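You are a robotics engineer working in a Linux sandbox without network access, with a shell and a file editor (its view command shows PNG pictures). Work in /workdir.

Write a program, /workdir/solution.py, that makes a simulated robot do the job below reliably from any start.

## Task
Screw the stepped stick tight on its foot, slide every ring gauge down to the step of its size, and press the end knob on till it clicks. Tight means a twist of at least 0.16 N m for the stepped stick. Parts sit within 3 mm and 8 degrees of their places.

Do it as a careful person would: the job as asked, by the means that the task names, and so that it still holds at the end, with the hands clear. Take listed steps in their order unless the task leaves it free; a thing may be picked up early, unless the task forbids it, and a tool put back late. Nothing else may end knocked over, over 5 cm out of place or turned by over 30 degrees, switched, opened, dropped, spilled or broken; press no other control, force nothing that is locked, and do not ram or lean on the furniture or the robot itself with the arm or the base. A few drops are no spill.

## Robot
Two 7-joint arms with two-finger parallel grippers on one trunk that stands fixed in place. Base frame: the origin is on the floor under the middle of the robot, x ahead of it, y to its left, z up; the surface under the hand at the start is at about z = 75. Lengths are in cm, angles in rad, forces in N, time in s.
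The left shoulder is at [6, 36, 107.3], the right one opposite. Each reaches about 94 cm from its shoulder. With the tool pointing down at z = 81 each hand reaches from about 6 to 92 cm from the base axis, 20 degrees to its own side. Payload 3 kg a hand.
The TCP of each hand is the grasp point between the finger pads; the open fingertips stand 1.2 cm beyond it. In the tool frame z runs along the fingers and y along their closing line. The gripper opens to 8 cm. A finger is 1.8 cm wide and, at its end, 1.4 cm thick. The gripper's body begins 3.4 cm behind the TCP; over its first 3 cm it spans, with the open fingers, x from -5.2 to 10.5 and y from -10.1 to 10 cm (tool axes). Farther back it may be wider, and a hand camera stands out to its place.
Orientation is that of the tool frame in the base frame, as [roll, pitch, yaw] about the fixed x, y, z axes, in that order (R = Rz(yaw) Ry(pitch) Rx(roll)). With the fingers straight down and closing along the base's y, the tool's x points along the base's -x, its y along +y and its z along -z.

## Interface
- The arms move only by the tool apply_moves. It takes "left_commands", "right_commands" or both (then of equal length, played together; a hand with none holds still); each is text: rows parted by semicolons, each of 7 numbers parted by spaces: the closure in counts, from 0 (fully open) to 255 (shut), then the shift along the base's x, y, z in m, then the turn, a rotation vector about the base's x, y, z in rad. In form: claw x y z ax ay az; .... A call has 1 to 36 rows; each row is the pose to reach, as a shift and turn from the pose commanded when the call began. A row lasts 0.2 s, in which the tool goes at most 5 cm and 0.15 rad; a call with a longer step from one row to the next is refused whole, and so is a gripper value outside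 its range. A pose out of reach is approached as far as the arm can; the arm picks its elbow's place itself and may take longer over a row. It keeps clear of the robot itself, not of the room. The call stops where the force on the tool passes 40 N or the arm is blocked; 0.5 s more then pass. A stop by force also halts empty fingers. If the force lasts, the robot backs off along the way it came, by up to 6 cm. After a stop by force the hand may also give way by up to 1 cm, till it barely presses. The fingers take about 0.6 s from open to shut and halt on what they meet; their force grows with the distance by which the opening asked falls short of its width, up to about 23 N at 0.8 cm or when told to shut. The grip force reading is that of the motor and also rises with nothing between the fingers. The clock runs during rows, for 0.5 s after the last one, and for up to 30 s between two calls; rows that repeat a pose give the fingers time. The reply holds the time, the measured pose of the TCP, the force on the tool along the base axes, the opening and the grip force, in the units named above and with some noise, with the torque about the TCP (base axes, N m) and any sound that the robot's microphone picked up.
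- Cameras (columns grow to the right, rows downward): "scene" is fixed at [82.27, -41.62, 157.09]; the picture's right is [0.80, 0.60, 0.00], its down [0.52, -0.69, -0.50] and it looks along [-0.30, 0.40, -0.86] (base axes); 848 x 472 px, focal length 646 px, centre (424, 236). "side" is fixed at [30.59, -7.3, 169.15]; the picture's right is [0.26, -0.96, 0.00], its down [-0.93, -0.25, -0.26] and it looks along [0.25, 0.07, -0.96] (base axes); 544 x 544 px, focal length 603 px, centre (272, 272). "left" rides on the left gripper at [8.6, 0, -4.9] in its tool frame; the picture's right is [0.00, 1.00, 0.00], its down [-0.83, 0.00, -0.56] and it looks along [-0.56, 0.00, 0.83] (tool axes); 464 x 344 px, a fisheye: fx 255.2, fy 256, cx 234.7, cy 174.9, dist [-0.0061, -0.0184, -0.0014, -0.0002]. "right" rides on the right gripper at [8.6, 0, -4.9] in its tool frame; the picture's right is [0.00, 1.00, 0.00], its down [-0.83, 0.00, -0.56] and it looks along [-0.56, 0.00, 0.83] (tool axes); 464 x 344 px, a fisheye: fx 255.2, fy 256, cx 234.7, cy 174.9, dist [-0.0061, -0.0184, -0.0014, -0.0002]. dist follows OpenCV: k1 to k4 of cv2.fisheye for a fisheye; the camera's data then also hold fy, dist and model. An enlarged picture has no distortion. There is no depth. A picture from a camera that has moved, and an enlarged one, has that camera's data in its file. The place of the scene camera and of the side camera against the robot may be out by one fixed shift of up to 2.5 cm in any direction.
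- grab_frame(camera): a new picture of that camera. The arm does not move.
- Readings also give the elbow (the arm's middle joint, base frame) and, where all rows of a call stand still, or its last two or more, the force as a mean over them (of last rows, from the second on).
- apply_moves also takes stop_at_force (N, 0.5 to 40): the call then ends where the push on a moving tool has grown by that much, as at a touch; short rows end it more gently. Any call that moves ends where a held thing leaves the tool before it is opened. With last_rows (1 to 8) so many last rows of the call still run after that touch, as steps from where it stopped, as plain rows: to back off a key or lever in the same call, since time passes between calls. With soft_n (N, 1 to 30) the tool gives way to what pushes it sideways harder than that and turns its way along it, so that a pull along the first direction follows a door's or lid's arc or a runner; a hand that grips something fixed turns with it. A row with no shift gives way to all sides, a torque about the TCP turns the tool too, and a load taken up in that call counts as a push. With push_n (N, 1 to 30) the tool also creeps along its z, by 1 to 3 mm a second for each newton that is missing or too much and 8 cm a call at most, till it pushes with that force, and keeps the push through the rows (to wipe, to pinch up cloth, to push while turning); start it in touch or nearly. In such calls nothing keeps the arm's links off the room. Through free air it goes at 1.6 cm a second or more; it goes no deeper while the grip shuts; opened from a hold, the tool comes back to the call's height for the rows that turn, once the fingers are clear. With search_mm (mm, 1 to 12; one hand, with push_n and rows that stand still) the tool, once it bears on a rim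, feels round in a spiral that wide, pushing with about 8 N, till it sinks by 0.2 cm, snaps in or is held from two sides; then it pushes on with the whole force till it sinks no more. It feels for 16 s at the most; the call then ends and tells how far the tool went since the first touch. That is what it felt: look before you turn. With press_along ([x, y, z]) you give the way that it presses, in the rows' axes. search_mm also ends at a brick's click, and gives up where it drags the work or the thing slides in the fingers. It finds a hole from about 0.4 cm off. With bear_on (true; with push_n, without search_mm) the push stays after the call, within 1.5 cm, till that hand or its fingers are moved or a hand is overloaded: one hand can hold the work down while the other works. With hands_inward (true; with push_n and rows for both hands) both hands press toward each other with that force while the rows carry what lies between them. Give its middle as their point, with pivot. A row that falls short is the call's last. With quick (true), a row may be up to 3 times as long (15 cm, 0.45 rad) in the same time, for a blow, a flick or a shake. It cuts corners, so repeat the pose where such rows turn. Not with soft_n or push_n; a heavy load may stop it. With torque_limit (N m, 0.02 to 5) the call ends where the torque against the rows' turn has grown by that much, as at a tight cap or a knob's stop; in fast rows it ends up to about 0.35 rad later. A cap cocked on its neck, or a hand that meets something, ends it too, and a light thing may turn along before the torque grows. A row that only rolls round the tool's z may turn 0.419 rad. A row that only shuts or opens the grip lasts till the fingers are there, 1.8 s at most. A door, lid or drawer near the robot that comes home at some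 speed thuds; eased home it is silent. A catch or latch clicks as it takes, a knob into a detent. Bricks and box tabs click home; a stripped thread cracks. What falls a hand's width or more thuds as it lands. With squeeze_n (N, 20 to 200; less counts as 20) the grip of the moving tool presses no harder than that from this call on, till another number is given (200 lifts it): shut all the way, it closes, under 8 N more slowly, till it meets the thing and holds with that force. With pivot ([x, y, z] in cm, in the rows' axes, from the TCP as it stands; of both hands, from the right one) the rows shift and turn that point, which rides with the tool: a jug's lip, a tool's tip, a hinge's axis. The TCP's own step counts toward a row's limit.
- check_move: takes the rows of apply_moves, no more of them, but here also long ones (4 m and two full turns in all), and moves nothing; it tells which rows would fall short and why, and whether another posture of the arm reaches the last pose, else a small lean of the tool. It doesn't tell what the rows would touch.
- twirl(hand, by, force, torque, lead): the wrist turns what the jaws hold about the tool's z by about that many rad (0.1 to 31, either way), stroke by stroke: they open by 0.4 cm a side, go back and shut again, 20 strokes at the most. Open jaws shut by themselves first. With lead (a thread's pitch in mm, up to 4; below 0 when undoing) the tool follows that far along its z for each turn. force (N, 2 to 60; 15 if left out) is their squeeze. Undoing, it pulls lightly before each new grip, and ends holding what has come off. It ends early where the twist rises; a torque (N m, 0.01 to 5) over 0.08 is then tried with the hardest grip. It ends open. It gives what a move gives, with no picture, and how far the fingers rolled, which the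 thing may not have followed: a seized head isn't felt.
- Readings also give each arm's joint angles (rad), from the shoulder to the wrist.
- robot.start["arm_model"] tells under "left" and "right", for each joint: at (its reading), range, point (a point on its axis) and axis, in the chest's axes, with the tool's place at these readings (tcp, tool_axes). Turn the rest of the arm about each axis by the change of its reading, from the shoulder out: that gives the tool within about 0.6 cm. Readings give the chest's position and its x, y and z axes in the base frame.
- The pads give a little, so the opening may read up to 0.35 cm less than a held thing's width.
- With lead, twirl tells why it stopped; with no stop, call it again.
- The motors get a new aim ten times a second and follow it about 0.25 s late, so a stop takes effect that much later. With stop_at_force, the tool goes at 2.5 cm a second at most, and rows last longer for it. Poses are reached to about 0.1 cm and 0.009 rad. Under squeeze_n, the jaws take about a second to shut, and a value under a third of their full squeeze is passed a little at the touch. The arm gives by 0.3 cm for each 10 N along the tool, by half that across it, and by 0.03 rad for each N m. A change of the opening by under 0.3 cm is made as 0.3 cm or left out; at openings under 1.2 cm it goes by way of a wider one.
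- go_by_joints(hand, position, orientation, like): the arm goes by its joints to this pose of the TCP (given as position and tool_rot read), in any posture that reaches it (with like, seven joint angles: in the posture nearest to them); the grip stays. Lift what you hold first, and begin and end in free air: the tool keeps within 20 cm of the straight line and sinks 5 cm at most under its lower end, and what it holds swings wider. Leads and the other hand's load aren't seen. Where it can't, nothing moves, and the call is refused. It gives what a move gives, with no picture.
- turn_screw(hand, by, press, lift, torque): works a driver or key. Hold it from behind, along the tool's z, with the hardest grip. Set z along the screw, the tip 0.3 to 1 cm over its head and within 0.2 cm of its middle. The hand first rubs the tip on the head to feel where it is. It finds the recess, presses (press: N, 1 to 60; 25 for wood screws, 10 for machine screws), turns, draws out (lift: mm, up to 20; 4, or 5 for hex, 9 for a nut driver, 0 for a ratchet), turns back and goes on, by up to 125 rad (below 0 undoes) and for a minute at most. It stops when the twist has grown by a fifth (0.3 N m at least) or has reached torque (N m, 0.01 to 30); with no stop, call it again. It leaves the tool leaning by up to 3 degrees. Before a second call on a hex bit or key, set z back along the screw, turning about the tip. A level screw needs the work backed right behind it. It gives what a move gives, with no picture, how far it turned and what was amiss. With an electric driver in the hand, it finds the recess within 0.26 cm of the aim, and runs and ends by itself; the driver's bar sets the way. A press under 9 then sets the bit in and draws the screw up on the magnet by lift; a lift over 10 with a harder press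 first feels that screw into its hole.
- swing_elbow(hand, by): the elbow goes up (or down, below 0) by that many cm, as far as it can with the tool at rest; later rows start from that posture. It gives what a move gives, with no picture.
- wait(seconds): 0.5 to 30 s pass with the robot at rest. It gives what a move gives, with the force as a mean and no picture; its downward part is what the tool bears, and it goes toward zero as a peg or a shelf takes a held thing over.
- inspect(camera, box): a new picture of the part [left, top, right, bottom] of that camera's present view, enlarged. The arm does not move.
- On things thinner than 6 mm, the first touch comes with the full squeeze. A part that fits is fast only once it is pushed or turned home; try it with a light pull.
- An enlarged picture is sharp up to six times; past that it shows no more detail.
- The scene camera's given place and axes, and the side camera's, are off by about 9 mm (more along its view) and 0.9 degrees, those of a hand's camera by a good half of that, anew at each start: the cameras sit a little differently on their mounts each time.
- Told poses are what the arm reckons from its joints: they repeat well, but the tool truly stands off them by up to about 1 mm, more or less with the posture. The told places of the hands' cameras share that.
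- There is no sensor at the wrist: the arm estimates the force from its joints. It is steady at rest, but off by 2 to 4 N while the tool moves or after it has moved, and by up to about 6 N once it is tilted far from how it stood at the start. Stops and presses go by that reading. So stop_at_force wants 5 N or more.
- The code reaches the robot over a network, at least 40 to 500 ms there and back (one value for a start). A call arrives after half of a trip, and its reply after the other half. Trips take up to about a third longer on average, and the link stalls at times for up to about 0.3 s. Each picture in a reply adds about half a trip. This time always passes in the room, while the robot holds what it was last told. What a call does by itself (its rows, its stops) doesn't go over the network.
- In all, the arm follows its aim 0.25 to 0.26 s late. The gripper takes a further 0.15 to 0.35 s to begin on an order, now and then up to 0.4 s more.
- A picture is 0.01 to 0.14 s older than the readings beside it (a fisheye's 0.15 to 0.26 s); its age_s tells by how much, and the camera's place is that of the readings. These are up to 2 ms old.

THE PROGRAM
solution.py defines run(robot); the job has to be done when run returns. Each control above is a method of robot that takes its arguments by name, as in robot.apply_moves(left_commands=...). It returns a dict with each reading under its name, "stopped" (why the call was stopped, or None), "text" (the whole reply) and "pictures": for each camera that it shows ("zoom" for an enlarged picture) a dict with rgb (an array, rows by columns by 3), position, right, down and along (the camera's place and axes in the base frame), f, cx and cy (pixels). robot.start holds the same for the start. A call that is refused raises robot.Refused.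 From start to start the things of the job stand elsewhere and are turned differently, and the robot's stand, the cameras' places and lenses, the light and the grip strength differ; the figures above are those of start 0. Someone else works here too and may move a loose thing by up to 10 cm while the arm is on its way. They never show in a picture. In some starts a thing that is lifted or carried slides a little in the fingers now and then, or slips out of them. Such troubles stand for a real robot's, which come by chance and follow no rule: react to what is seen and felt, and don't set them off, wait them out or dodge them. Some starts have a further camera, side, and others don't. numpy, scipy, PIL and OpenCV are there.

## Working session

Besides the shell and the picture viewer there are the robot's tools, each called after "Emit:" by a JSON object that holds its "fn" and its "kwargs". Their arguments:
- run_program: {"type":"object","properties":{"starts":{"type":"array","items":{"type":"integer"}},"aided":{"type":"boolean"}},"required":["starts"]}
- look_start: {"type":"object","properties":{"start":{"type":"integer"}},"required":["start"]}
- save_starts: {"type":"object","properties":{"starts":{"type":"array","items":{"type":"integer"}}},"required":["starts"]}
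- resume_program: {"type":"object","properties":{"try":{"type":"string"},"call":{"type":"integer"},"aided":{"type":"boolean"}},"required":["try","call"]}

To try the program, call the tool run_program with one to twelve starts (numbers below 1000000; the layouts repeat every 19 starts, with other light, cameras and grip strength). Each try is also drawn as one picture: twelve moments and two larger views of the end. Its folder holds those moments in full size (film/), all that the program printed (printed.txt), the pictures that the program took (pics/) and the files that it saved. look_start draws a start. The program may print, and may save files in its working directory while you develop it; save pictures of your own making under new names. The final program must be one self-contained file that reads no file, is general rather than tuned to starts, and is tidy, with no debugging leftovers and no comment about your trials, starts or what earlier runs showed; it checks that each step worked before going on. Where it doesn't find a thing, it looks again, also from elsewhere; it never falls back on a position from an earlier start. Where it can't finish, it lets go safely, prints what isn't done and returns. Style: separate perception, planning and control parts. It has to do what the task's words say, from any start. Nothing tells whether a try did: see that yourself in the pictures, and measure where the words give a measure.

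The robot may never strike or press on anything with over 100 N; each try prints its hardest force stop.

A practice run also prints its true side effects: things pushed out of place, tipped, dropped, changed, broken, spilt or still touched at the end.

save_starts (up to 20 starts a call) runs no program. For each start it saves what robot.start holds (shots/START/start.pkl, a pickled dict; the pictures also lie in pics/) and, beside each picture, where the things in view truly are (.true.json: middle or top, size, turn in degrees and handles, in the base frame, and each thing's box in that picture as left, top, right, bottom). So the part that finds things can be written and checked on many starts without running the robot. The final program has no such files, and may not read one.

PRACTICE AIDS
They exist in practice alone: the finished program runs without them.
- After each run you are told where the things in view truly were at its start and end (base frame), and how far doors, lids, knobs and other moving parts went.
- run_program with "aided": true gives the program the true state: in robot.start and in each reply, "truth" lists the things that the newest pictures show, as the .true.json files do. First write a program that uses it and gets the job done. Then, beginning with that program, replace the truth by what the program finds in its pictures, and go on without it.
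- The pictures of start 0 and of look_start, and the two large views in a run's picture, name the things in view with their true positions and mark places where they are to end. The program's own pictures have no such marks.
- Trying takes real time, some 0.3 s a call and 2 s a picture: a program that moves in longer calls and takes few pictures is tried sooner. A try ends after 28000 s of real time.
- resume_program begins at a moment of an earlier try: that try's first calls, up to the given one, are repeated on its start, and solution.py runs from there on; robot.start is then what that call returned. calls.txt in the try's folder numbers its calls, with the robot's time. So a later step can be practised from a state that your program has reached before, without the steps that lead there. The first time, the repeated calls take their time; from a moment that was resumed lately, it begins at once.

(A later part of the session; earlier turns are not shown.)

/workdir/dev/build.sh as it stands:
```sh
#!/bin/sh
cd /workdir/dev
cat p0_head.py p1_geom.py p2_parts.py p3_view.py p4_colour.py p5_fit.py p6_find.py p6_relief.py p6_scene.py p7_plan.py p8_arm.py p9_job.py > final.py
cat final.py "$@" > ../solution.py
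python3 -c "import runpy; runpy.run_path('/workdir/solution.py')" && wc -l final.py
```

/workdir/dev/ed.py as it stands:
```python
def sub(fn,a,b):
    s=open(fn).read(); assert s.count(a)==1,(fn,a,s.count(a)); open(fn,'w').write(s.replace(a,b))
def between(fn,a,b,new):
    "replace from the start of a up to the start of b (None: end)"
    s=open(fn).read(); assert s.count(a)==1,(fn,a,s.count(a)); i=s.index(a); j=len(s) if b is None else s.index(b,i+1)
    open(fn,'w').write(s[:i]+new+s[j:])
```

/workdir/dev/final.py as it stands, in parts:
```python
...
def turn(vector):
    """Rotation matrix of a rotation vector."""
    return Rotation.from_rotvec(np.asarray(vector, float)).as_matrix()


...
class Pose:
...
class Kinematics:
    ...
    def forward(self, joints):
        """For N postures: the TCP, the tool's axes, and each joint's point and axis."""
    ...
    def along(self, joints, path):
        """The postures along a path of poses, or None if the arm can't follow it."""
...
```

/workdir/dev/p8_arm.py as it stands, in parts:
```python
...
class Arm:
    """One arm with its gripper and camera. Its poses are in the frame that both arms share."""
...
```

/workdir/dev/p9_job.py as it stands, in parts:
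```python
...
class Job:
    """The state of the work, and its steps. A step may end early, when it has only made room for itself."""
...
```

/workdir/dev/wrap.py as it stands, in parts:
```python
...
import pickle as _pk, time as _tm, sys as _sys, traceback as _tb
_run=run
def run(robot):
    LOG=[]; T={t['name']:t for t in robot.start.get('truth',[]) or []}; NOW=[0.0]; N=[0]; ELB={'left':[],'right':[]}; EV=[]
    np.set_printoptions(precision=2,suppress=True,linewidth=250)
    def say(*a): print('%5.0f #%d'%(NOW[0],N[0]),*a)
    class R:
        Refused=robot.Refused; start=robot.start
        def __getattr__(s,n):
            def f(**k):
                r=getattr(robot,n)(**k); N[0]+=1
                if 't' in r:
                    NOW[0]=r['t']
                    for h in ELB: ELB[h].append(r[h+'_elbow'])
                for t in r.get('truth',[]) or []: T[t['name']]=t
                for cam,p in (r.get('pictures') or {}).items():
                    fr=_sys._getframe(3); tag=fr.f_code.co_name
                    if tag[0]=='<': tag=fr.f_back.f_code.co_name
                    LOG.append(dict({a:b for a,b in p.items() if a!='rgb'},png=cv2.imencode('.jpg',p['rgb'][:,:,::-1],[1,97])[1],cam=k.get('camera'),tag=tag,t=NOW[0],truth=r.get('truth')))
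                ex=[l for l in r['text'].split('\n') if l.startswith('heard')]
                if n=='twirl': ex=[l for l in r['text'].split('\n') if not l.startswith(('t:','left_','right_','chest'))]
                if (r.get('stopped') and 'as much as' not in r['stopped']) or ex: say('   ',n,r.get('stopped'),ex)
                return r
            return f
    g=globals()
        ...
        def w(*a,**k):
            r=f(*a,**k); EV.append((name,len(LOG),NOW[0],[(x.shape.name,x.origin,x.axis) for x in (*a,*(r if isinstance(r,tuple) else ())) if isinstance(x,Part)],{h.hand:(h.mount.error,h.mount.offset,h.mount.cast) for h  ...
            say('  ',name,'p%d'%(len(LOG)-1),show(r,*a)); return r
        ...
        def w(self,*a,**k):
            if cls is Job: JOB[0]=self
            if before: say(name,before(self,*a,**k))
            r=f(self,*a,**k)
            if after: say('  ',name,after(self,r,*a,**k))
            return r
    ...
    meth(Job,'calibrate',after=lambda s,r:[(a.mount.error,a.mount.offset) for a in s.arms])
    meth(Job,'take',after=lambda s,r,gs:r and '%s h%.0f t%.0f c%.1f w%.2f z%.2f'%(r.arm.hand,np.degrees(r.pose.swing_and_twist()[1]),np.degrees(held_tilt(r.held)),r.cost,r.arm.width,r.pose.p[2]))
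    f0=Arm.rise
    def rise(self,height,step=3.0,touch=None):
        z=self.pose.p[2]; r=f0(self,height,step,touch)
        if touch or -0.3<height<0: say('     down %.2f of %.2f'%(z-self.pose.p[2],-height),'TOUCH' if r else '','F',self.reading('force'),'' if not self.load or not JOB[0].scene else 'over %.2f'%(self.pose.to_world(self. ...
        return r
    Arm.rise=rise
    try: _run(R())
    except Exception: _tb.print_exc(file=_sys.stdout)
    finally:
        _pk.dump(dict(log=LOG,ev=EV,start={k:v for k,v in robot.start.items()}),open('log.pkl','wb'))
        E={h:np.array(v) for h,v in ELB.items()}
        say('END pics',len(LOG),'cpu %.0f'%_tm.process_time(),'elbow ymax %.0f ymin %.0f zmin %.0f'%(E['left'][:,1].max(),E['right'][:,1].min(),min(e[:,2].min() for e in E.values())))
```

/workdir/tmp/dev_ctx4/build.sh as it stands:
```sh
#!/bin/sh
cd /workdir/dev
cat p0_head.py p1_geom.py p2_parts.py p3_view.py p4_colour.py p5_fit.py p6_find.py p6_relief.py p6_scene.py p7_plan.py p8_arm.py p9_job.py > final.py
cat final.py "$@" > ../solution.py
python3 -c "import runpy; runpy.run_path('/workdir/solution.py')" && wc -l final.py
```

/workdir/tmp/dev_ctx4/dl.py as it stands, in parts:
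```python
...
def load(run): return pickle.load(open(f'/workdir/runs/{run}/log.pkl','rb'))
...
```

View /workdir/tmp/a.png

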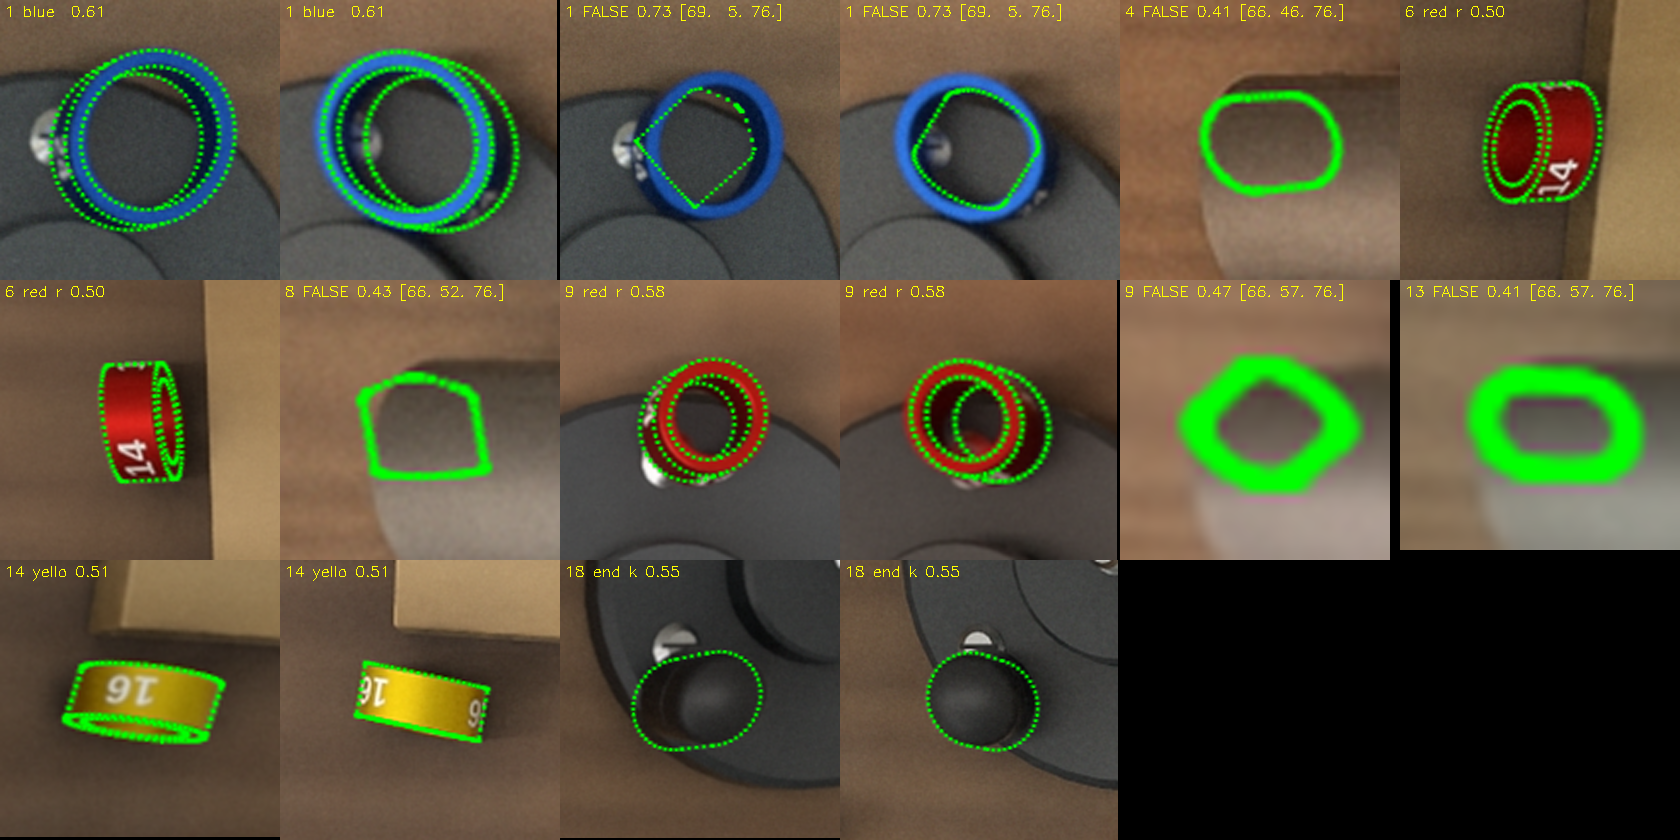

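Emit:
{"fn": "run_program", "kwargs": {"starts": [20,21,25,29], "aided": true}}

```text
start 20: the program ran to its end; ended at 277 s after 241 calls; force stops 0; side effects: none; picture: runs/024_start20/film.png
truly, at the start (base frame, cm): blue ring gauge middle [69.0, 5.2, 76.4], turned -167.0 degrees; orange ring gauge middle [49.8, 16.7, 75.4], turned -151.0 degrees; green ring gauge middle [76.4, 19.1, 75.4], turned -10.0 degrees; purple ring gauge middle [76.3, -9.0, 75.4], turned -153.0 degrees; yellow ring gauge middle [79.6, -19.8, 75.4], turned -141.0 degrees; red ring gauge middle [77.4, 13.6, 75.4], turned 155.0 degrees; teal ring gauge middle [65.2, -25.5, 75.4], turned -172.0 degrees; stepped stick middle [62.1, 12.2, 76.2], turned -85.0 degrees; end knob middle [50.2, 29.9, 75.9], turned 27.0 degrees; stick board middle [63.5, 23.5, 76.0], turned -90.0 degrees; crucible carriage middle [55.0, 43.0, 75.9], turned -93.0 degrees; gauge board middle [63.5, -10.5, 75.8], turned -90.0 degrees; crucible middle [64.6, 43.3, 76.8], turned -80.0 degrees; flask cradle middle [55.0, 51.5, 76.3], turned -86.0 degrees; plaster flask middle [64.5, 52.0, 78.3], turned -90.0 degrees; flask chock middle [64.5, 52.0, 76.2], turned -90.0 degrees
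truly, at the end (base frame, cm): blue ring gauge middle [69.0, 5.2, 76.4], turned -167.0 degrees; orange ring gauge middle [49.8, 16.7, 75.4], turned -151.0 degrees; green ring gauge middle [76.4, 19.1, 75.4], turned -10.0 degrees; purple ring gauge middle [76.3, -9.0, 75.4], turned -153.0 degrees; yellow ring gauge middle [79.6, -19.8, 75.4], turned -141.0 degrees; red ring gauge middle [77.4, 13.6, 75.4], turned 155.0 degrees; teal ring gauge middle [65.2, -25.5, 75.4], turned -172.0 degrees; stepped stick middle [62.1, 12.2, 76.2], turned -85.0 degrees; end knob middle [50.2, 29.9, 75.9], turned 27.0 degrees; gauge board middle [63.5, -10.5, 75.8], turned -90.0 degrees; crucible carriage middle [55.0, 43.0, 75.9], turned -93.0 degrees
 was blocked (forearm on something outside); the commanded pose is now the measured one.
  150 #113 recover 
  155 #116 survey 
  158 #118     apply_moves stopped in row 9 (right hand): the arm was blocked (forearm on something outside); the commanded pose is now the measured one []
Setback: the right arm was stopped: stopped in row 9 (right hand): the arm was blocked (forearm on something outside); the commanded pose is now the measured one.
  158 #118 recover 
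  162 #121 survey 
  184 #147     apply_moves stopped in row 5 (right hand): the arm was blocked (forearm on something outside); the commanded pose is now the measured one []
Setback: the right arm was stopped: stopped in row 5 (right hand): the arm was blocked (forearm on something outside); the commanded pose is now the measured one.
  184 #147 recover 
  188 #150 survey 
  211 #175     apply_moves stopped in row 11 (right hand): the arm was blocked (forearm on something outside); the commanded pose is now the measured one []
Setback: the right arm was stopped: stopped in row 11 (right hand): the arm was blocked (forearm on something outside); the commanded pose is now the measured one.
  211 #175 recover 
  215 #178 survey 
  239 #204     apply_moves stopped in row 6 (right hand): the arm was blocked (forearm on something outside); the commanded pose is now the measured one []
Setback: the right arm was stopped: stopped in row 6 (right hand): the arm was blocked (forearm on something outside); the commanded pose is now the measured one.
  239 #204 recover 
  243 #207 survey 
  266 #233     apply_moves stopped in row 8 (right hand): the arm was blocked (forearm on something outside); the commanded pose is now the measured one []
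Setback: the right arm was stopped: stopped in row 8 (right hand): the arm was blocked (forearm on something outside); the commanded pose is now the measured one.
  266 #233 recover 
  270 #236 recover 
  277 #241     apply_moves stopped in row 5 (right hand): the arm was blocked; the commanded pose is now the measured one []
Not done: standing the stepped stick on its foot, screwing the stepped stick tight, sliding down the blue ring gauge, sliding down the orange ring gauge, sliding down the green ring gauge, sliding down the purple ring gauge, sliding down the yellow ring gauge, sliding down the red ring gauge, sliding down the teal ring gauge, putting on the end knob, pressing the end knob till it clicks.
  277 #241 END pics 141 cpu 13 elbow ymax 37 ymin -45 zmin 121

start 21: the program ran to its end; ended at 911 s after 560 calls; force stops 0; side effects: none; picture: runs/024_start21/film.png
truly, at the start (base frame, cm): blue ring gauge middle [48.9, 3.9, 75.4], turned -106.0 degrees; orange ring gauge middle [63.9, -21.1, 76.4], turned 163.0 degrees; green ring gauge middle [58.3, -31.8, 75.4], turned -121.0 degrees; purple ring gauge middle [70.2, -12.3, 75.4], turned 136.0 degrees; yellow ring gauge middle [70.7, -19.9, 75.4], turned 144.0 degrees; red ring gauge middle [38.9, -13.5, 75.4], turned -41.0 degrees; teal ring gauge middle [69.7, 7.3, 75.4], turned 27.0 degrees; stepped stick middle [72.0, 3.5, 76.2], turned 97.0 degrees; end knob middle [65.9, 3.7, 75.9], turned -160.0 degrees; gauge board middle [57.3, -17.3, 75.8], turned -80.0 degrees; stick board middle [58.5, 13.5, 76.0], turned -90.0 degrees; gauge leaflet middle [87.0, 0.6, 88.3], turned -89.0 degrees; crucible middle [59.6, 33.3, 76.8], turned -80.0 degrees; crucible carriage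 middle [50.0, 33.0, 75.9], turned -93.0 degrees; plaster flask middle [59.5, 42.0, 78.3], turned -90.0 degrees; flask chock middle [59.5, 42.0, 76.2], turned -90.0 degrees
truly, at the end (base frame, cm): blue ring gauge middle [60.5, -3.5, 78.9], turned -133.0 degrees; orange ring gauge middle [60.5, -3.5, 80.4], turned 94.0 degrees; green ring gauge middle [60.5, -3.5, 82.0], turned -5.0 degrees; purple ring gauge middle [60.5, -3.5, 83.6], turned 75.0 degrees; yellow ring gauge middle [70.7, -19.9, 75.4], turned 144.0 degrees; red ring gauge middle [38.9, -13.5, 75.4], turned -41.0 degrees; teal ring gauge middle [69.7, 7.3, 75.4], turned 27.0 degrees; stepped stick middle [60.5, -3.5, 83.6], turned 116.0 degrees; end knob middle [65.9, 3.7, 75.9], turned -160.0 degrees; gauge board middle [57.4, -17.4, 75.8], turned -80.0 degrees; flask cradle middle [50.0, 41.5, 76.3], turned -86.0 degrees; crucible carriage middle [50.0, 33.0, 75.9], turned -93.0 degrees; plaster flask middle [59.5, 42.0, 78.3], turned -90.0 degrees; crucible middle [59.6, 33.3, 76.8], turned -80.0 degrees
d_on_stick p166 yellow 0.00 over 0.15 err[-10.25  16.35  10.  ] tilt 0/0
  813 #466     apply_moves stopped in row 14 (right hand): the arm was blocked (forearm on something outside); the commanded pose is now the measured one []
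Setback: the right arm was stopped: stopped in row 14 (right hand): the arm was blocked (forearm on something outside); the commanded pose is now the measured one.
  813 #466 recover 
  816 #469 survey 
  822 #473    find_on_stick p167 yellow 0.00 over 4.15 err[-10.25  16.35  14.  ] tilt 0/0
  835 #491     apply_moves stopped in row 4 (right hand): the arm was blocked; the commanded pose is now the measured one []
Setback: the right arm was stopped: stopped in row 4 (right hand): the arm was blocked; the commanded pose is now the measured one.
  835 #491 recover 
  838 #494 survey 
  846 #498    find_on_stick p180 yellow 0.00 over 0.75 err[-10.25  16.35  10.6 ] tilt 0/0
  862 #516     apply_moves stopped in row 14 (right hand): the arm was blocked; the commanded pose is now the measured one []
Setback: the right arm was stopped: stopped in row 14 (right hand): the arm was blocked; the commanded pose is now the measured one.
  862 #516 recover 
  865 #519 survey 
  872 #523    find_on_stick p193 yellow 0.00 over -0.50 err[-10.25  16.35   9.35] tilt 0/0
  881 #526     apply_moves stopped in row 3 (right hand): the arm was blocked (forearm on something outside); the commanded pose is now the measured one []
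Setback: the right arm was stopped: stopped in row 3 (right hand): the arm was blocked (forearm on something outside); the commanded pose is now the measured one.
  881 #526 recover 
  884 #529 survey 
  889 #533    find_on_stick p194 yellow 0.00 over 2.70 err[-10.25  16.35  12.55] tilt 0/0
  902 #552     apply_moves stopped in row 7 (right hand): the arm was blocked (forearm on something outside); the commanded pose is now the measured one []
Setback: the right arm was stopped: stopped in row 7 (right hand): the arm was blocked (forearm on something outside); the commanded pose is now the measured one.
  902 #552 recover 
  905 #555 recover 
  910 #560     apply_moves stopped in row 7 (right hand): the arm was blocked (forearm on something outside); the commanded pose is now the measured one []
Not done: sliding down the yellow ring gauge, sliding down the red ring gauge, sliding down the teal ring gauge, putting on the end knob, pressing the end knob till it clicks.
  910 #560 END pics 208 cpu 53 elbow ymax 37 ymin -57 zmin 106

start 25: the program ran to its end; ended at 855 s after 436 calls; force stops 0; side effects: none; picture: runs/024_start25/film.png
truly, at the start (base frame, cm): blue ring gauge middle [58.3, 6.8, 75.4], turned -35.0 degrees; orange ring gauge middle [58.2, 13.4, 75.4], turned -80.0 degrees; green ring gauge middle [77.3, 14.8, 75.4], turned -111.0 degrees; purple ring gauge middle [49.6, 4.7, 75.4], turned 177.0 degrees; yellow ring gauge middle [65.3, -1.0, 75.4], turned -29.0 degrees; red ring gauge middle [69.6, -5.4, 75.9], turned 2.0 degrees; teal ring gauge middle [63.4, 12.9, 75.4], turned -29.0 degrees; stepped stick middle [57.6, 30.3, 76.6], turned -77.0 degrees; end knob middle [63.8, 32.9, 75.9], turned -40.0 degrees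; stick board middle [65.5, 23.2, 76.0], turned -79.0 degrees; crucible carriage middle [60.0, 43.0, 75.9], turned -93.0 degrees; crucible middle [69.6, 43.3, 76.8], turned -80.0 degrees; flask cradle middle [60.0, 51.5, 76.3], turned -86.0 degrees; plaster flask middle [69.5, 52.0, 78.3], turned -90.0 degrees; flask chock middle [69.5, 52.0, 76.2], turned -90.0 degrees
truly, at the end (base frame, cm): blue ring gauge middle [70.5, 6.5, 78.9], turned -53.0 degrees; orange ring gauge middle [70.5, 6.5, 80.4], turned -16.0 degrees; green ring gauge middle [70.5, 6.5, 82.0], turned -42.0 degrees; purple ring gauge middle [70.5, 6.5, 83.6], turned 147.0 degrees; yellow ring gauge middle [70.5, 6.5, 85.2], turned -10.0 degrees; red ring gauge middle [70.5, 6.5, 86.8], turned 126.0 degrees; teal ring gauge middle [70.5, 6.5, 88.4], turned -69.0 degrees; stepped stick middle [70.5, 6.5, 83.6], turned -30.0 degrees; end knob middle [70.5, 6.5, 90.6], turned 29.0 degrees
.01  0.  ]
  666 #340      down 6.97 of 8.37 TOUCH F [-1.8  0.4  5. ] over 1.48
  676 #345    find_on_stick p122 purple 0.78 over 0.06 err[-0.01 -0.04  0.11] tilt 2/1
  676 #345 slide_on_ring yellow ring gauge
  694 #353    find_again p123 yellow 0.81 moved[0.02 0.09 0.  ] tilt 0.0 err[0.02 0.01 0.05] tilt 0/0
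  699 #356    take right h0 t38 c1.8 w2.07 z76.53
  706 #361    find_in_hand p124 yellow 0.71 moved[-0.1  -0.03 -0.1 ] tilt 0.8 err[-0.09 -0.1  -0.12] tilt 1/0
  706 #361    axis_as_seen p124 [-0.    0.01  0.  ]
  712 #363      down 6.97 of 6.92  F [2.7 1.2 2.6] over 0.03
  722 #368    find_on_stick p125 yellow 0.93 over 0.01 err[-0.01 -0.04  0.06] tilt 3/1
  722 #368 slide_on_ring red ring gauge
  727 #372    find_again p126 red ri 0.53 moved[ 0.05 -0.15 -0.1 ] tilt 89.3 err[-0.04 -0.22  0.24] tilt 89/90
  733 #375    take right h-88 t76 c2.5 w1.82 z77.12
  742 #380    find_in_hand p127 red ri 0.88 moved[ 0.09 -0.12 -0.3 ] tilt 0.9 err[-0.04  0.03 -0.1 ] tilt 1/179
  742 #380    axis_as_seen p127 [-0.03  0.03  0.  ]
  747 #382      down 5.08 of 5.13  F [ 1.  -0.3  2. ] over 0.13
  757 #387    find_on_stick p128 red ri 0.76 over -0.02 err[-0.02 -0.04  0.03] tilt 1/179
  757 #387 slide_on_ring teal ring gauge
  774 #395    find_again p129 teal r 0.77 moved[-0.01 -0.06  0.  ] tilt 0.0 err[-0.09 -0.04  0.05] tilt 0/0
  780 #398    take left h20 t38 c1.5 w1.65 z76.51
  787 #403    find_in_hand p130 teal r 0.68 moved[-0.   -0.01 -0.08] tilt 0.5 err[-0.07 -0.04 -0.06] tilt 0/0
  787 #403    axis_as_seen p130 [0.01 0.   0.  ]
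  791 #405      down 2.22 of 3.59 TOUCH F [-0.3  0.1  0.3] over 1.45
  801 #410    find_on_stick p131 teal r 0.86 over 0.00 err[-0.03 -0.05  0.05] tilt 0/0
  801 #410 put_on_knob 
  812 #415    find_again p132 end kn 0.89 moved[ 0.06 -0.16  0.  ] tilt 0.0 err[ 0.02 -0.01  0.05] tilt 0/0
  817 #418    take left h-90 t-0 c0.2 w1.82 z76.44
  831 #424    find_in_hand p133 end kn 0.83 moved[-0.02 -0.03  0.14] tilt 0.2 err[ 0.04 -0.07  0.16] tilt 0/0
  831 #424    axis_as_seen p133 [0.02 0.03 0.  ]
  837 #426      down 1.88 of 2.11  F [ 0.5 -2.1  6.1] over 0.23
  838 #427      down 0.01 of 0.25  F [-0.7 -0.5 11.6] over 0.22
  839 #428     apply_moves None ['heard: snap']
  839 #428      down 0.07 of 0.25  F [-1.3  1.2 15.2] over 0.15
  849 #433    find_on_stick p134 end kn 0.94 over 0.09 err[-0.03 -0.05  0.04] tilt 0/0
Done: the stick is tight, and the rings and the knob are on.
  855 #436 END pics 135 cpu 51 elbow ymax 53 ymin -43 zmin 115

start 29: the program ran to its end; ended at 218 s after 243 calls; force stops 0; side effects: none; picture: runs/024_start29/film.png
truly, at the start (base frame, cm): blue ring gauge middle [68.4, -27.0, 75.4], turned 154.0 degrees; orange ring gauge middle [55.4, -18.2, 75.4], turned 14.0 degrees; green ring gauge middle [65.5, 7.8, 76.0], turned 116.0 degrees; purple ring gauge middle [74.6, 2.1, 75.4], turned 135.0 degrees; yellow ring gauge middle [55.8, 11.4, 75.4], turned 127.0 degrees; red ring gauge middle [78.5, -14.5, 75.4], turned -41.0 degrees; teal ring gauge middle [55.9, 7.1, 75.4], turned 30.0 degrees; stepped stick middle [68.3, 20.3, 76.2], turned -167.0 degrees; end knob middle [81.2, -5.7, 75.9], turned -38.0 degrees; stick board middle [60.0, 25.6, 76.0], turned -68.0 degrees; gauge board middle [68.5, -10.5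, 75.8], turned -90.0 degrees; crucible carriage middle [60.0, 43.0, 75.9], turned -93.0 degrees; crucible middle [69.6, 43.3, 76.8], turned -80.0 degrees; flask cradle middle [60.0, 51.5, 76.3], turned -86.0 degrees; plaster flask middle [69.5, 52.0, 78.3], turned -90.0 degrees; flask chock middle [69.5, 52.0, 76.2], turned -90.0 degrees
truly, at the end (base frame, cm): blue ring gauge middle [68.4, -27.0, 75.4], turned 154.0 degrees; orange ring gauge middle [55.4, -18.2, 75.4], turned 14.0 degrees; green ring gauge middle [65.5, 7.8, 76.0], turned 116.0 degrees; purple ring gauge middle [74.6, 2.1, 75.4], turned 135.0 degrees; yellow ring gauge middle [55.8, 11.4, 75.4], turned 127.0 degrees; red ring gauge middle [78.5, -14.5, 75.4], turned -41.0 degrees; teal ring gauge middle [55.9, 7.1, 75.4], turned 30.0 degrees; stepped stick middle [68.3, 20.3, 76.2], turned -167.0 degrees; end knob middle [81.2, -5.7, 75.9], turned -38.0 degrees
 blocked (forearm on something outside); the commanded pose is now the measured one.
  121 #114 recover 
  125 #117 survey 
  127 #119     apply_moves stopped in row 5 (right hand): the arm was blocked (forearm on something outside); the commanded pose is now the measured one []
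Setback: the right arm was stopped: stopped in row 5 (right hand): the arm was blocked (forearm on something outside); the commanded pose is now the measured one.
  127 #119 recover 
  131 #122 survey 
  147 #148     apply_moves stopped in row 6 (right hand): the arm was blocked (forearm on something outside); the commanded pose is now the measured one []
Setback: the right arm was stopped: stopped in row 6 (right hand): the arm was blocked (forearm on something outside); the commanded pose is now the measured one.
  147 #148 recover 
  150 #151 survey 
  166 #176     apply_moves stopped in row 14 (right hand): the arm was blocked (forearm on something outside); the commanded pose is now the measured one []
Setback: the right arm was stopped: stopped in row 14 (right hand): the arm was blocked (forearm on something outside); the commanded pose is now the measured one.
  166 #176 recover 
  170 #179 survey 
  187 #205     apply_moves stopped in row 10 (right hand): the arm was blocked (forearm on something outside); the commanded pose is now the measured one []
Setback: the right arm was stopped: stopped in row 10 (right hand): the arm was blocked (forearm on something outside); the commanded pose is now the measured one.
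  187 #205 recover 
  191 #208 survey 
  208 #235     apply_moves stopped in row 10 (right hand): the arm was blocked (forearm on something outside); the commanded pose is now the measured one []
Setback: the right arm was stopped: stopped in row 10 (right hand): the arm was blocked (forearm on something outside); the commanded pose is now the measured one.
  208 #235 recover 
  211 #238 recover 
  217 #243     apply_moves stopped in row 9 (right hand): the arm was blocked; the commanded pose is now the measured one []
Not done: standing the stepped stick on its foot, screwing the stepped stick tight, sliding down the blue ring gauge, sliding down the orange ring gauge, sliding down the green ring gauge, sliding down the purple ring gauge, sliding down the yellow ring gauge, sliding down the red ring gauge, sliding down the teal ring gauge, putting on the end knob, pressing the end knob till it clicks.
  217 #243 END pics 143 cpu 13 elbow ymax 36 ymin -45 zmin 116
```

```bash
cd /workdir; for s in 20 29; do head -12 runs/024_start$s/printed.txt | cut -c1-200; echo; done; grep -n -m3 -B12 blocked runs/024_start21/printed.txt | cut -c1-200 | head -40; head -40 runs/024_start20/calls.txt | tr '\n' ';'
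```

```text
    0 #0 survey 
  112 #81     apply_moves stopped in row 13 (right hand): the arm was blocked (forearm on something outside); the commanded pose is now the measured one []
Setback: the right arm was stopped: stopped in row 13 (right hand): the arm was blocked (forearm on something outside); the commanded pose is now the measured one.
  112 #81 recover 
  116 #84 survey 
  122 #86     apply_moves stopped in row 19 (right hand): the arm was blocked (forearm on something outside); the commanded pose is now the measured one []
Setback: the right arm was stopped: stopped in row 19 (right hand): the arm was blocked (forearm on something outside); the commanded pose is now the measured one.
  122 #86 recover 
  126 #89 survey 
  150 #113     apply_moves stopped in row 11 (right hand): the arm was blocked (forearm on something outside); the commanded pose is now the measured one []
Setback: the right arm was stopped: stopped in row 11 (right hand): the arm was blocked (forearm on something outside); the commanded pose is now the measured one.
  150 #113 recover 

    0 #0 survey 
   91 #81     apply_moves stopped in row 13 (right hand): the arm was blocked (forearm on something outside); the commanded pose is now the measured one []
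Setback: the right arm was stopped: stopped in row 13 (right hand): the arm was blocked (forearm on something outside); the commanded pose is now the measured one.
   91 #81 recover 
   95 #84 survey 
   99 #86     apply_moves stopped in row 15 (right hand): the arm was blocked (forearm on something outside); the commanded pose is now the measured one []
Setback: the right arm was stopped: stopped in row 15 (right hand): the arm was blocked (forearm on something outside); the commanded pose is now the measured one.
   99 #86 recover 
  103 #89 survey 
  121 #114     apply_moves stopped in row 9 (right hand): the arm was blocked (forearm on something outside); the commanded pose is now the measured one []
Setback: the right arm was stopped: stopped in row 9 (right hand): the arm was blocked (forearm on something outside); the commanded pose is now the measured one.
  121 #114 recover 

67-  684 #374    find_in_hand p134 green  0.84 moved[ 0.03  0.1  -0.12] tilt 0.8 err[-0.04 -0.02 -0.01] tilt 1/0
68-  684 #374    axis_as_seen p134 [-0.   -0.01  0.  ]
69-  692 #376      down 10.00 of 10.02  F [ 1.4 -2.   1.8] over 0.10
70-  704 #382    find_on_stick p135 green  0.81 over -0.02 err[-0.07 -0.04  0.03] tilt 3/1
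71-  704 #382 slide_on_ring purple ring gauge
72-  716 #387    find_again p136 purple 0.86 moved[-0.07  0.07  0.  ] tilt 0.0 err[-0.06 -0.06  0.05] tilt 0/0
73-  721 #390    take right h60 t38 c1.5 w2.21 z76.51
74-  728 #395    find_in_hand p137 purple 0.71 moved[ 0.09 -0.11 -0.23] tilt 1.1 err[-0.04 -0.04  0.05] tilt 1/0
75-  728 #395    axis_as_seen p137 [ 0.02 -0.01  0.  ]
76-  735 #397      down 8.57 of 8.54  F [-0.9 -2.1  1.6] over 0.05
77-  744 #402    find_on_stick p138 purple 0.90 over 0.02 err[-0.06 -0.05  0.07] tilt 2/1
78-  744 #402 slide_on_ring yellow ring gauge
79:  749 #404     apply_moves stopped in row 15 (right hand): the arm was blocked (forearm on something outside); the commanded pose is now the measured one []
80:Setback: the right arm was stopped: stopped in row 15 (right hand): the arm was blocked (forearm on something outside); the commanded pose is now the measured one.
81-  749 #404 recover 
82:  752 #407     apply_moves stopped in row 3 (right hand): the arm was blocked (forearm on something outside); the commanded pose is now the measured one []
1 0.3 s check_move;2 4.0 s apply_moves;3 5.1 s swing_elbow;4 5.5 s check_move;5 12.8 s apply_moves;6 15.2 s apply_moves;7 17.5 s apply_moves;8 17.9 s inspect;9 18.5 s inspect;10 19.0 s inspect;11 19.6 s inspect;12 20.1 s inspect;13 21.8 s inspect;14 22.3 s inspect;15 22.9 s inspect;16 23.4 s inspect;17 24.0 s inspect;18 24.6 s inspect;19 25.1 s inspect;20 25.7 s inspect;21 26.2 s inspect;22 26.8 s inspect;23 27.4 s inspect;24 27.9 s inspect;25 28.5 s inspect;26 31.0 s apply_moves;27 31.4 s check_move;28 38.1 s apply_moves;29 40.4 s apply_moves;30 41.5 s swing_elbow;31 42.1 s check_move;32 48.8 s apply_moves;33 51.0 s apply_moves;34 53.5 s apply_moves;35 53.9 s inspect;36 54.5 s inspect;37 55.0 s inspect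;38 55.6 s inspect;39 56.1 s inspect;40 57.8 s inspect;
```

View /workdir/runs/024_start20/film.png

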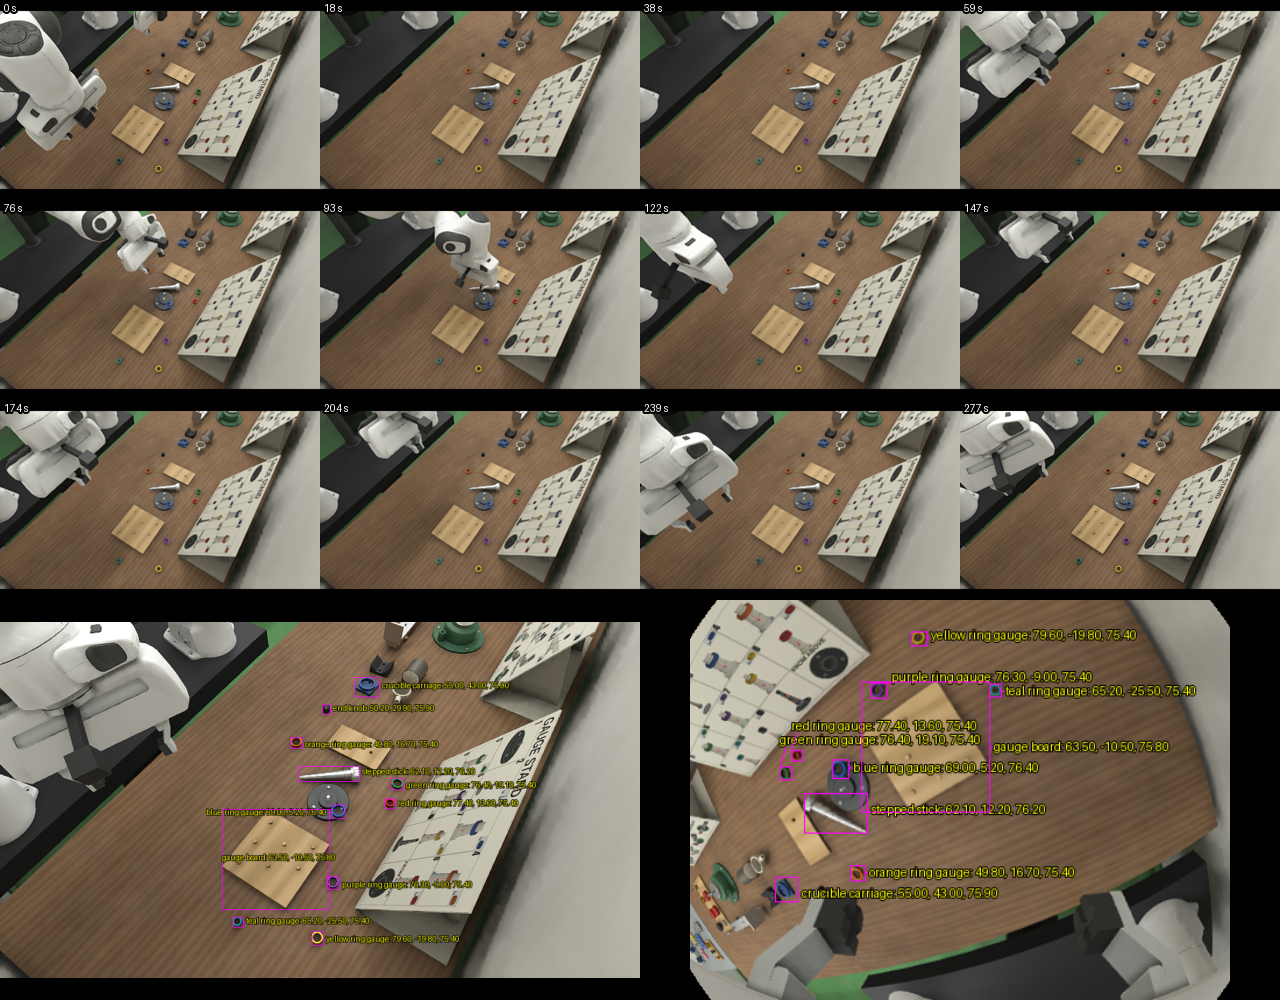

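```bash
cd /workdir/dev; python3 - <<'E'
from ed import *
sub('wrap.py',"r=getattr(robot,n)(**k); N[0]+=1\n","r=getattr(robot,n)(**k); N[0]+=1\n                CALLS.append((n,k,{a:b for a,b in r.items() if a not in('pictures','truth')}))\n")
sub('wrap.py',"ELB={'left':[],'right':[]}; EV=[]","ELB={'left':[],'right':[]}; EV=[]; CALLS=[]")
sub('wrap.py',"dict(log=LOG,ev=EV,","dict(log=LOG,ev=EV,calls=CALLS,")
sub('wrap.py',"                return r\n            return f","                if 'blocked' in (r.get('stopped') or ''):\n                    say({a:np.array(b) for a,b in r.items() if a.endswith(('position','rot','angles','elbow','force'))})\n                    if STOP_ON_BLOCK: raise KeyError('blocked')\n                return r\n            return f")
sub('wrap.py',"_run=run\n","_run=run; STOP_ON_BLOCK=True\n")
sub('wrap.py',"    try: _run(R())\n    except Exception","    if STOP_ON_BLOCK:\n        fin=Job.finish; Job.finish=lambda s: None if _sys.exc_info()[0] else fin(s)\n    try: _run(R())\n    except Exception")
E
./build.sh wrap.py; sed -n 60,86p ../runs/024_start20/calls.txt | tr '\n' ';'
```

```text
2066 final.py
60 76.8 s check_move;61 79.6 s apply_moves;62 81.0 s wait;63 81.4 s inspect;64 82.0 s check_move;65 85.4 s apply_moves;66 86.8 s wait;67 87.2 s inspect;68 87.7 s check_move;69 92.6 s apply_moves;70 94.0 s wait;71 94.3 s inspect;72 94.9 s check_move;73 99.8 s apply_moves;74 101.2 s wait;75 101.5 s inspect;76 102.1 s check_move;77 105.0 s apply_moves;78 106.3 s wait;79 106.7 s inspect;80 107.5 s check_move;81 111.7 s apply_moves;82 113.0 s wait;83 114.5 s apply_moves;84 115.8 s apply_moves;85 116.2 s check_move;86 121.7 s apply_moves;
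```

Emit:
{"fn": "run_program", "kwargs": {"starts": [20], "aided": true}}

```text
start 20: the program ran to its end; ended at 112 s after 81 calls; force stops 0; side effects: none; picture: runs/025_start20/film.png
truly, at the start (base frame, cm): blue ring gauge middle [69.0, 5.2, 76.4], turned -167.0 degrees; orange ring gauge middle [49.8, 16.7, 75.4], turned -151.0 degrees; green ring gauge middle [76.4, 19.1, 75.4], turned -10.0 degrees; purple ring gauge middle [76.3, -9.0, 75.4], turned -153.0 degrees; yellow ring gauge middle [79.6, -19.8, 75.4], turned -141.0 degrees; red ring gauge middle [77.4, 13.6, 75.4], turned 155.0 degrees; teal ring gauge middle [65.2, -25.5, 75.4], turned -172.0 degrees; stepped stick middle [62.1, 12.2, 76.2], turned -85.0 degrees; end knob middle [50.2, 29.9, 75.9], turned 27.0 degrees; stick board middle [63.5, 23.5, 76.0], turned -90.0 degrees; crucible carriage middle [55.0, 43.0, 75.9], turned -93.0 degrees; gauge board middle [63.5, -10.5, 75.8], turned -90.0 degrees; crucible middle [64.6, 43.3, 76.8], turned -80.0 degrees; flask cradle middle [55.0, 51.5, 76.3], turned -86.0 degrees; plaster flask middle [64.5, 52.0, 78.3], turned -90.0 degrees; flask chock middle [64.5, 52.0, 76.2], turned -90.0 degrees
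truly, at the end (base frame, cm): blue ring gauge middle [69.0, 5.2, 76.4], turned -167.0 degrees; orange ring gauge middle [49.8, 16.7, 75.4], turned -151.0 degrees; green ring gauge middle [76.4, 19.1, 75.4], turned -10.0 degrees; purple ring gauge middle [76.3, -9.0, 75.4], turned -153.0 degrees; yellow ring gauge middle [79.6, -19.8, 75.4], turned -141.0 degrees; red ring gauge middle [77.4, 13.6, 75.4], turned 155.0 degrees; teal ring gauge middle [65.2, -25.5, 75.4], turned -172.0 degrees; stepped stick middle [62.1, 12.2, 76.2], turned -85.0 degrees; end knob middle [50.2, 29.9, 75.9], turned 27.0 degrees; gauge board middle [63.5, -10.5, 75.8], turned -90.0 degrees; crucible carriage middle [55.0, 43.0, 75.9], turned -93.0 degrees
 'left_force': array([ 0.6,  0.4, -1.3]), 'left_grasp_force': array(0.1), 'left_joint angles': array([-0.1 , -0.64,  0.08,  2.39,  0.05,  1.39, -0.05]), 'left_elbow': array([ -6.01,  34.09, 137.6 ]), 'right_position': array([ 48.32, -22.58, 108.5 ]), 'right_tool_rot': array([ 3.14,  0.01, -3.14]), 'right_force': array([ 0.1, -0.3, -0.3]), 'right_grasp_force': array(0.1), 'right_joint angles': array([ 0.87, -0.38, -0.52,  2.38, -0.21,  1.1 ,  0.47]), 'right_elbow': array([  5.9 , -42.49, 139.29]), 'chest position': array([ -0.  ,  -0.01, 107.31])}
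Traceback (most recent call last):
  File "solution.py", line 2135, in run
    try: _run(R())
         ~~~~^^^^^
  File "solution.py", line 2064, in run
    job.work()
    ~~~~~~~~^^
  File "solution.py", line 2042, in work
    step()
    ~~~~^^
  File "solution.py", line 2119, in w
    r=f(self,*a,**k)
  File "solution.py", line 1715, in survey
    self.calibrate()
    ~~~~~~~~~~~~~~^^
  File "solution.py", line 2119, in w
    r=f(self,*a,**k)
  File "solution.py", line 1694, in calibrate
    if self.reach(arm, pose):
       ~~~~~~~~~~^^^^^^^^^^^
  File "solution.py", line 1648, in reach
    self.park(other)
    ~~~~~~~~~^^^^^^^
  File "solution.py", line 1662, in park
    self.go(arm, [arm.parking])
    ~~~~~~~^^^^^^^^^^^^^^^^^^^^
  File "solution.py", line 1656, in go
    if not any(self.reach(arm, goal, poses_between(goal, goal.shifted(-then_down * UP)), choosy)
           ~~~^^^^^^^^^^^^^^^^^^^^^^^^^^^^^^^^^^^^^^^^^^^^^^^^^^^^^^^^^^^^^^^^^^^^^^^^^^^^^^^^^^
  File "solution.py", line 1656, in <genexpr>
    if not any(self.reach(arm, goal, poses_between(goal, goal.shifted(-then_down * UP)), choosy)
               ~~~~~~~~~~^^^^^^^^^^^^^^^^^^^^^^^^^^^^^^^^^^^^^^^^^^^^^^^^^^^^^^^^^^^^^^^^^^^^^^^
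  File "solution.py", line 1650, in reach
    arm.follow(path)
    ~~~~~~~~~~^^^^^^
  File "solution.py", line 1562, in follow
    self.readings = self.call("apply_moves", **self.rows(leg + leg[-1:]), **options)
                    ~~~~~~~~~^^^^^^^^^^^^^^^^^^^^^^^^^^^^^^^^^^^^^^^^^^^^^^^^^^^^^^^
  File "solution.py", line 1531, in call
    reply = getattr(self.robot, control)(**arguments)
  File "solution.py", line 2095, in f
    if STOP_ON_BLOCK: raise KeyError('blocked')
                      ^^^^^^^^^^^^^^^^^^^^^^^^^
KeyError: 'blocked'
  112 #81 END pics 44 cpu 7 elbow ymax 37 ymin -42 zmin 121
```

```bash
cd /workdir/dev; cat > t_elb.py <<'E'
from dl import *
D=load(sys.argv[1])
class R: start=D['start']
arms={h:Arm(R,h) for h in('left','right')}
prev=D['start']
for n,(name,k,r) in enumerate(D['calls'],1):
    if name=='apply_moves':
        h='left' if 'left_commands' in k else 'right'; a=arms[h]; a.readings=prev; now=a.pose
        rows=np.array([[float(x) for x in row.split()] for row in k[h+'_commands'].split(';')])
        path=[Pose(now.p+100*x[1:4],turn(x[4:])@now.R) for x in rows]
        if len(rows)>5:
            P=a.kinematics.along(a.joints,path)
            if P is None: print(n,h,'NONE')
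            else:
                E=a.kinematics.forward(P)[2][:,3]
                print(n,h,len(rows),'tcp',path[-1].p.round(0),'pred',P[-1],E[-1].round(0),'real',np.array(r[h+'_joint angles']),np.round(r[h+'_elbow']),'outmost %.0f'%np.abs(E[:,1]).max(),r['stopped'] or '')
    if name=='swing_elbow': print(n,'swing',np.array(r[k['hand']+'_joint angles']),r[k['hand']+'_elbow'],[l for l in r['text'].split('\n') if not l.startswith(('t:','left_','right_','chest'))])
    if 't' in r: prev=r
print([r['text'] for n,k,r in D['calls'] if n=='check_move'][-1])
E
python3 t_elb.py 025_start20; python3 - <<'E'
import numpy as np,pickle,glob
for f in sorted(glob.glob('/workdir/tmp/ground*.npy')):
    g=np.load(f); w=np.flatnonzero((g==150).all(axis=0))/5-78
    print(f[13:],w[w<0].max() if (w<0).any() else None,w[w>0].min() if (w>0).any() else None)
E
```

```text
2 right 14 tcp [ 42. -36. 118.] pred [ 0.03 -0.63 -0.02  2.39 -0.01  1.39  0.01] [ -6. -37. 138.] real [ 0.03 -0.64 -0.02  2.39 -0.02  1.39  0.02] [ -6. -37. 138.] outmost 37 
3 swing [ 0.03 -0.64 -0.02  2.39 -0.02  1.39  0.02] [-6.1, -36.58, 137.59] ['right hand out of reach, approached as far as the arm can: row 1']
5 left 32 tcp [ 57.  19. 113.] pred [ 0.49 -0.24 -0.14  2.28 -0.23  0.76 -2.24] [  7.  37. 140.] real [ 0.48 -0.24 -0.14  2.29 -0.22  0.76 -2.24] [  7.  37. 140.] outmost 37 
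6 left 7 tcp [ 58.  19. 115.] pred [ 0.53 -0.24 -0.17  2.26 -0.27  0.75 -2.63] [  7.  37. 140.] real [ 0.53 -0.24 -0.17  2.26 -0.27  0.75 -2.63] [  7.  37. 140.] outmost 37 
28 left 29 tcp [ 44.  34. 118.] pred [ 0.   -0.6   0.05  2.39  0.02  1.3  -0.38] [ -5.  36. 138.] real [ 0.   -0.6   0.04  2.39  0.02  1.29 -0.38] [ -5.  36. 138.] outmost 39 
29 left 7 tcp [ 42.  36. 118.] pred [-0.11 -0.64  0.08  2.39  0.05  1.39 -0.05] [ -6.  34. 138.] real [-0.1  -0.64  0.08  2.39  0.05  1.39 -0.05] [ -6.  34. 138.] outmost 35 
30 swing [-0.1  -0.64  0.08  2.39  0.05  1.39 -0.05] [-6.01, 34.09, 137.6] ['left hand out of reach, approached as far as the arm can: row 1']
32 right 29 tcp [ 56. -21. 115.] pred [ 0.63 -0.32 -0.29  2.29 -0.29  0.83 -2.23] [  5. -39. 140.] real [ 0.62 -0.32 -0.28  2.29 -0.28  0.83 -2.23] [  5. -39. 140.] outmost 40 
33 right 7 tcp [ 58. -19. 115.] pred [ 0.68 -0.25 -0.32  2.25 -0.33  0.76 -2.59] [  7. -38. 140.] real [ 0.68 -0.25 -0.32  2.25 -0.32  0.76 -2.6 ] [  7. -38. 140.] outmost 39 
57 right 15 tcp [61.  6. 99.] pred [ 0.86  0.37 -0.19  1.93 -0.69  0.47 -1.88] [ 20. -23. 134.] real [ 0.88  0.37 -0.21  1.93 -0.69  0.47 -1.88] [ 20. -23. 134.] outmost 38 
61 right 10 tcp [61.  6. 85.] pred [ 0.94  0.65 -0.32  1.89 -0.85  0.25 -1.63] [ 23. -17. 128.] real [ 0.93  0.65 -0.31  1.89 -0.88  0.26 -1.6 ] [ 23. -17. 128.] outmost 23 
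65 right 13 tcp [62. 13. 85.] pred [ 1.12  0.91 -0.36  1.43 -0.69  0.84 -1.24] [ 22. -11. 121.] real [ 1.13  0.9  -0.37  1.44 -0.67  0.84 -1.25] [ 21. -11. 121.] outmost 17 
69 right 20 tcp [60.  6. 86.] pred [ 0.85  0.73 -0.19  1.53 -0.01  1.   -0.87] [ 25. -17. 125.] real [ 0.85  0.73 -0.2   1.53 -0.    1.   -0.87] [ 25. -17. 125.] outmost 17 
73 right 20 tcp [63.  6. 88.] pred [ 0.97  0.75 -0.42  1.53  0.35  0.93  0.44] [ 24. -16. 125.] real [ 0.96  0.75 -0.41  1.54  0.34  0.93  0.45] [ 24. -16. 125.] outmost 17 
77 right 10 tcp [58. -3. 95.] pred [ 1.04  0.39 -0.51  1.93  0.24  0.88  0.41] [ 19. -22. 134.] real [ 1.06  0.39 -0.53  1.93  0.25  0.89  0.41] [ 19. -22. 134.] outmost 22 
81 right 20 tcp [ 42. -36. 118.] pred [ 0.8  -0.8  -0.58  2.37 -0.4   1.49  0.41] [ -3. -52. 134.] real [ 0.87 -0.38 -0.52  2.38 -0.21  1.1   0.47] [  6. -42. 139.] outmost 52 stopped in row 13 (right hand): the arm was blocked (forearm on something outside); the commanded pose is now the measured one
every row is in reach
ground1.npy -53.6 73.6
ground10.npy -53.6 74.80000000000001
ground11.npy -53.6 73.6
ground13.npy -53.8 75.0
ground14.npy -58.6 73.0
ground15.npy -68.6 75.0
ground18.npy -68.6 73.80000000000001
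ground19.npy -63.6 75.0
ground2.npy -63.6 75.0
ground3.npy -53.8 74.19999999999999
ground4.npy -63.6 73.6
ground5.npy -68.6 72.6
ground6.npy -53.6 73.19999999999999
ground7.npy -53.6 74.0
ground8.npy -58.8 74.0
ground9.npy -53.8 74.19999999999999
```

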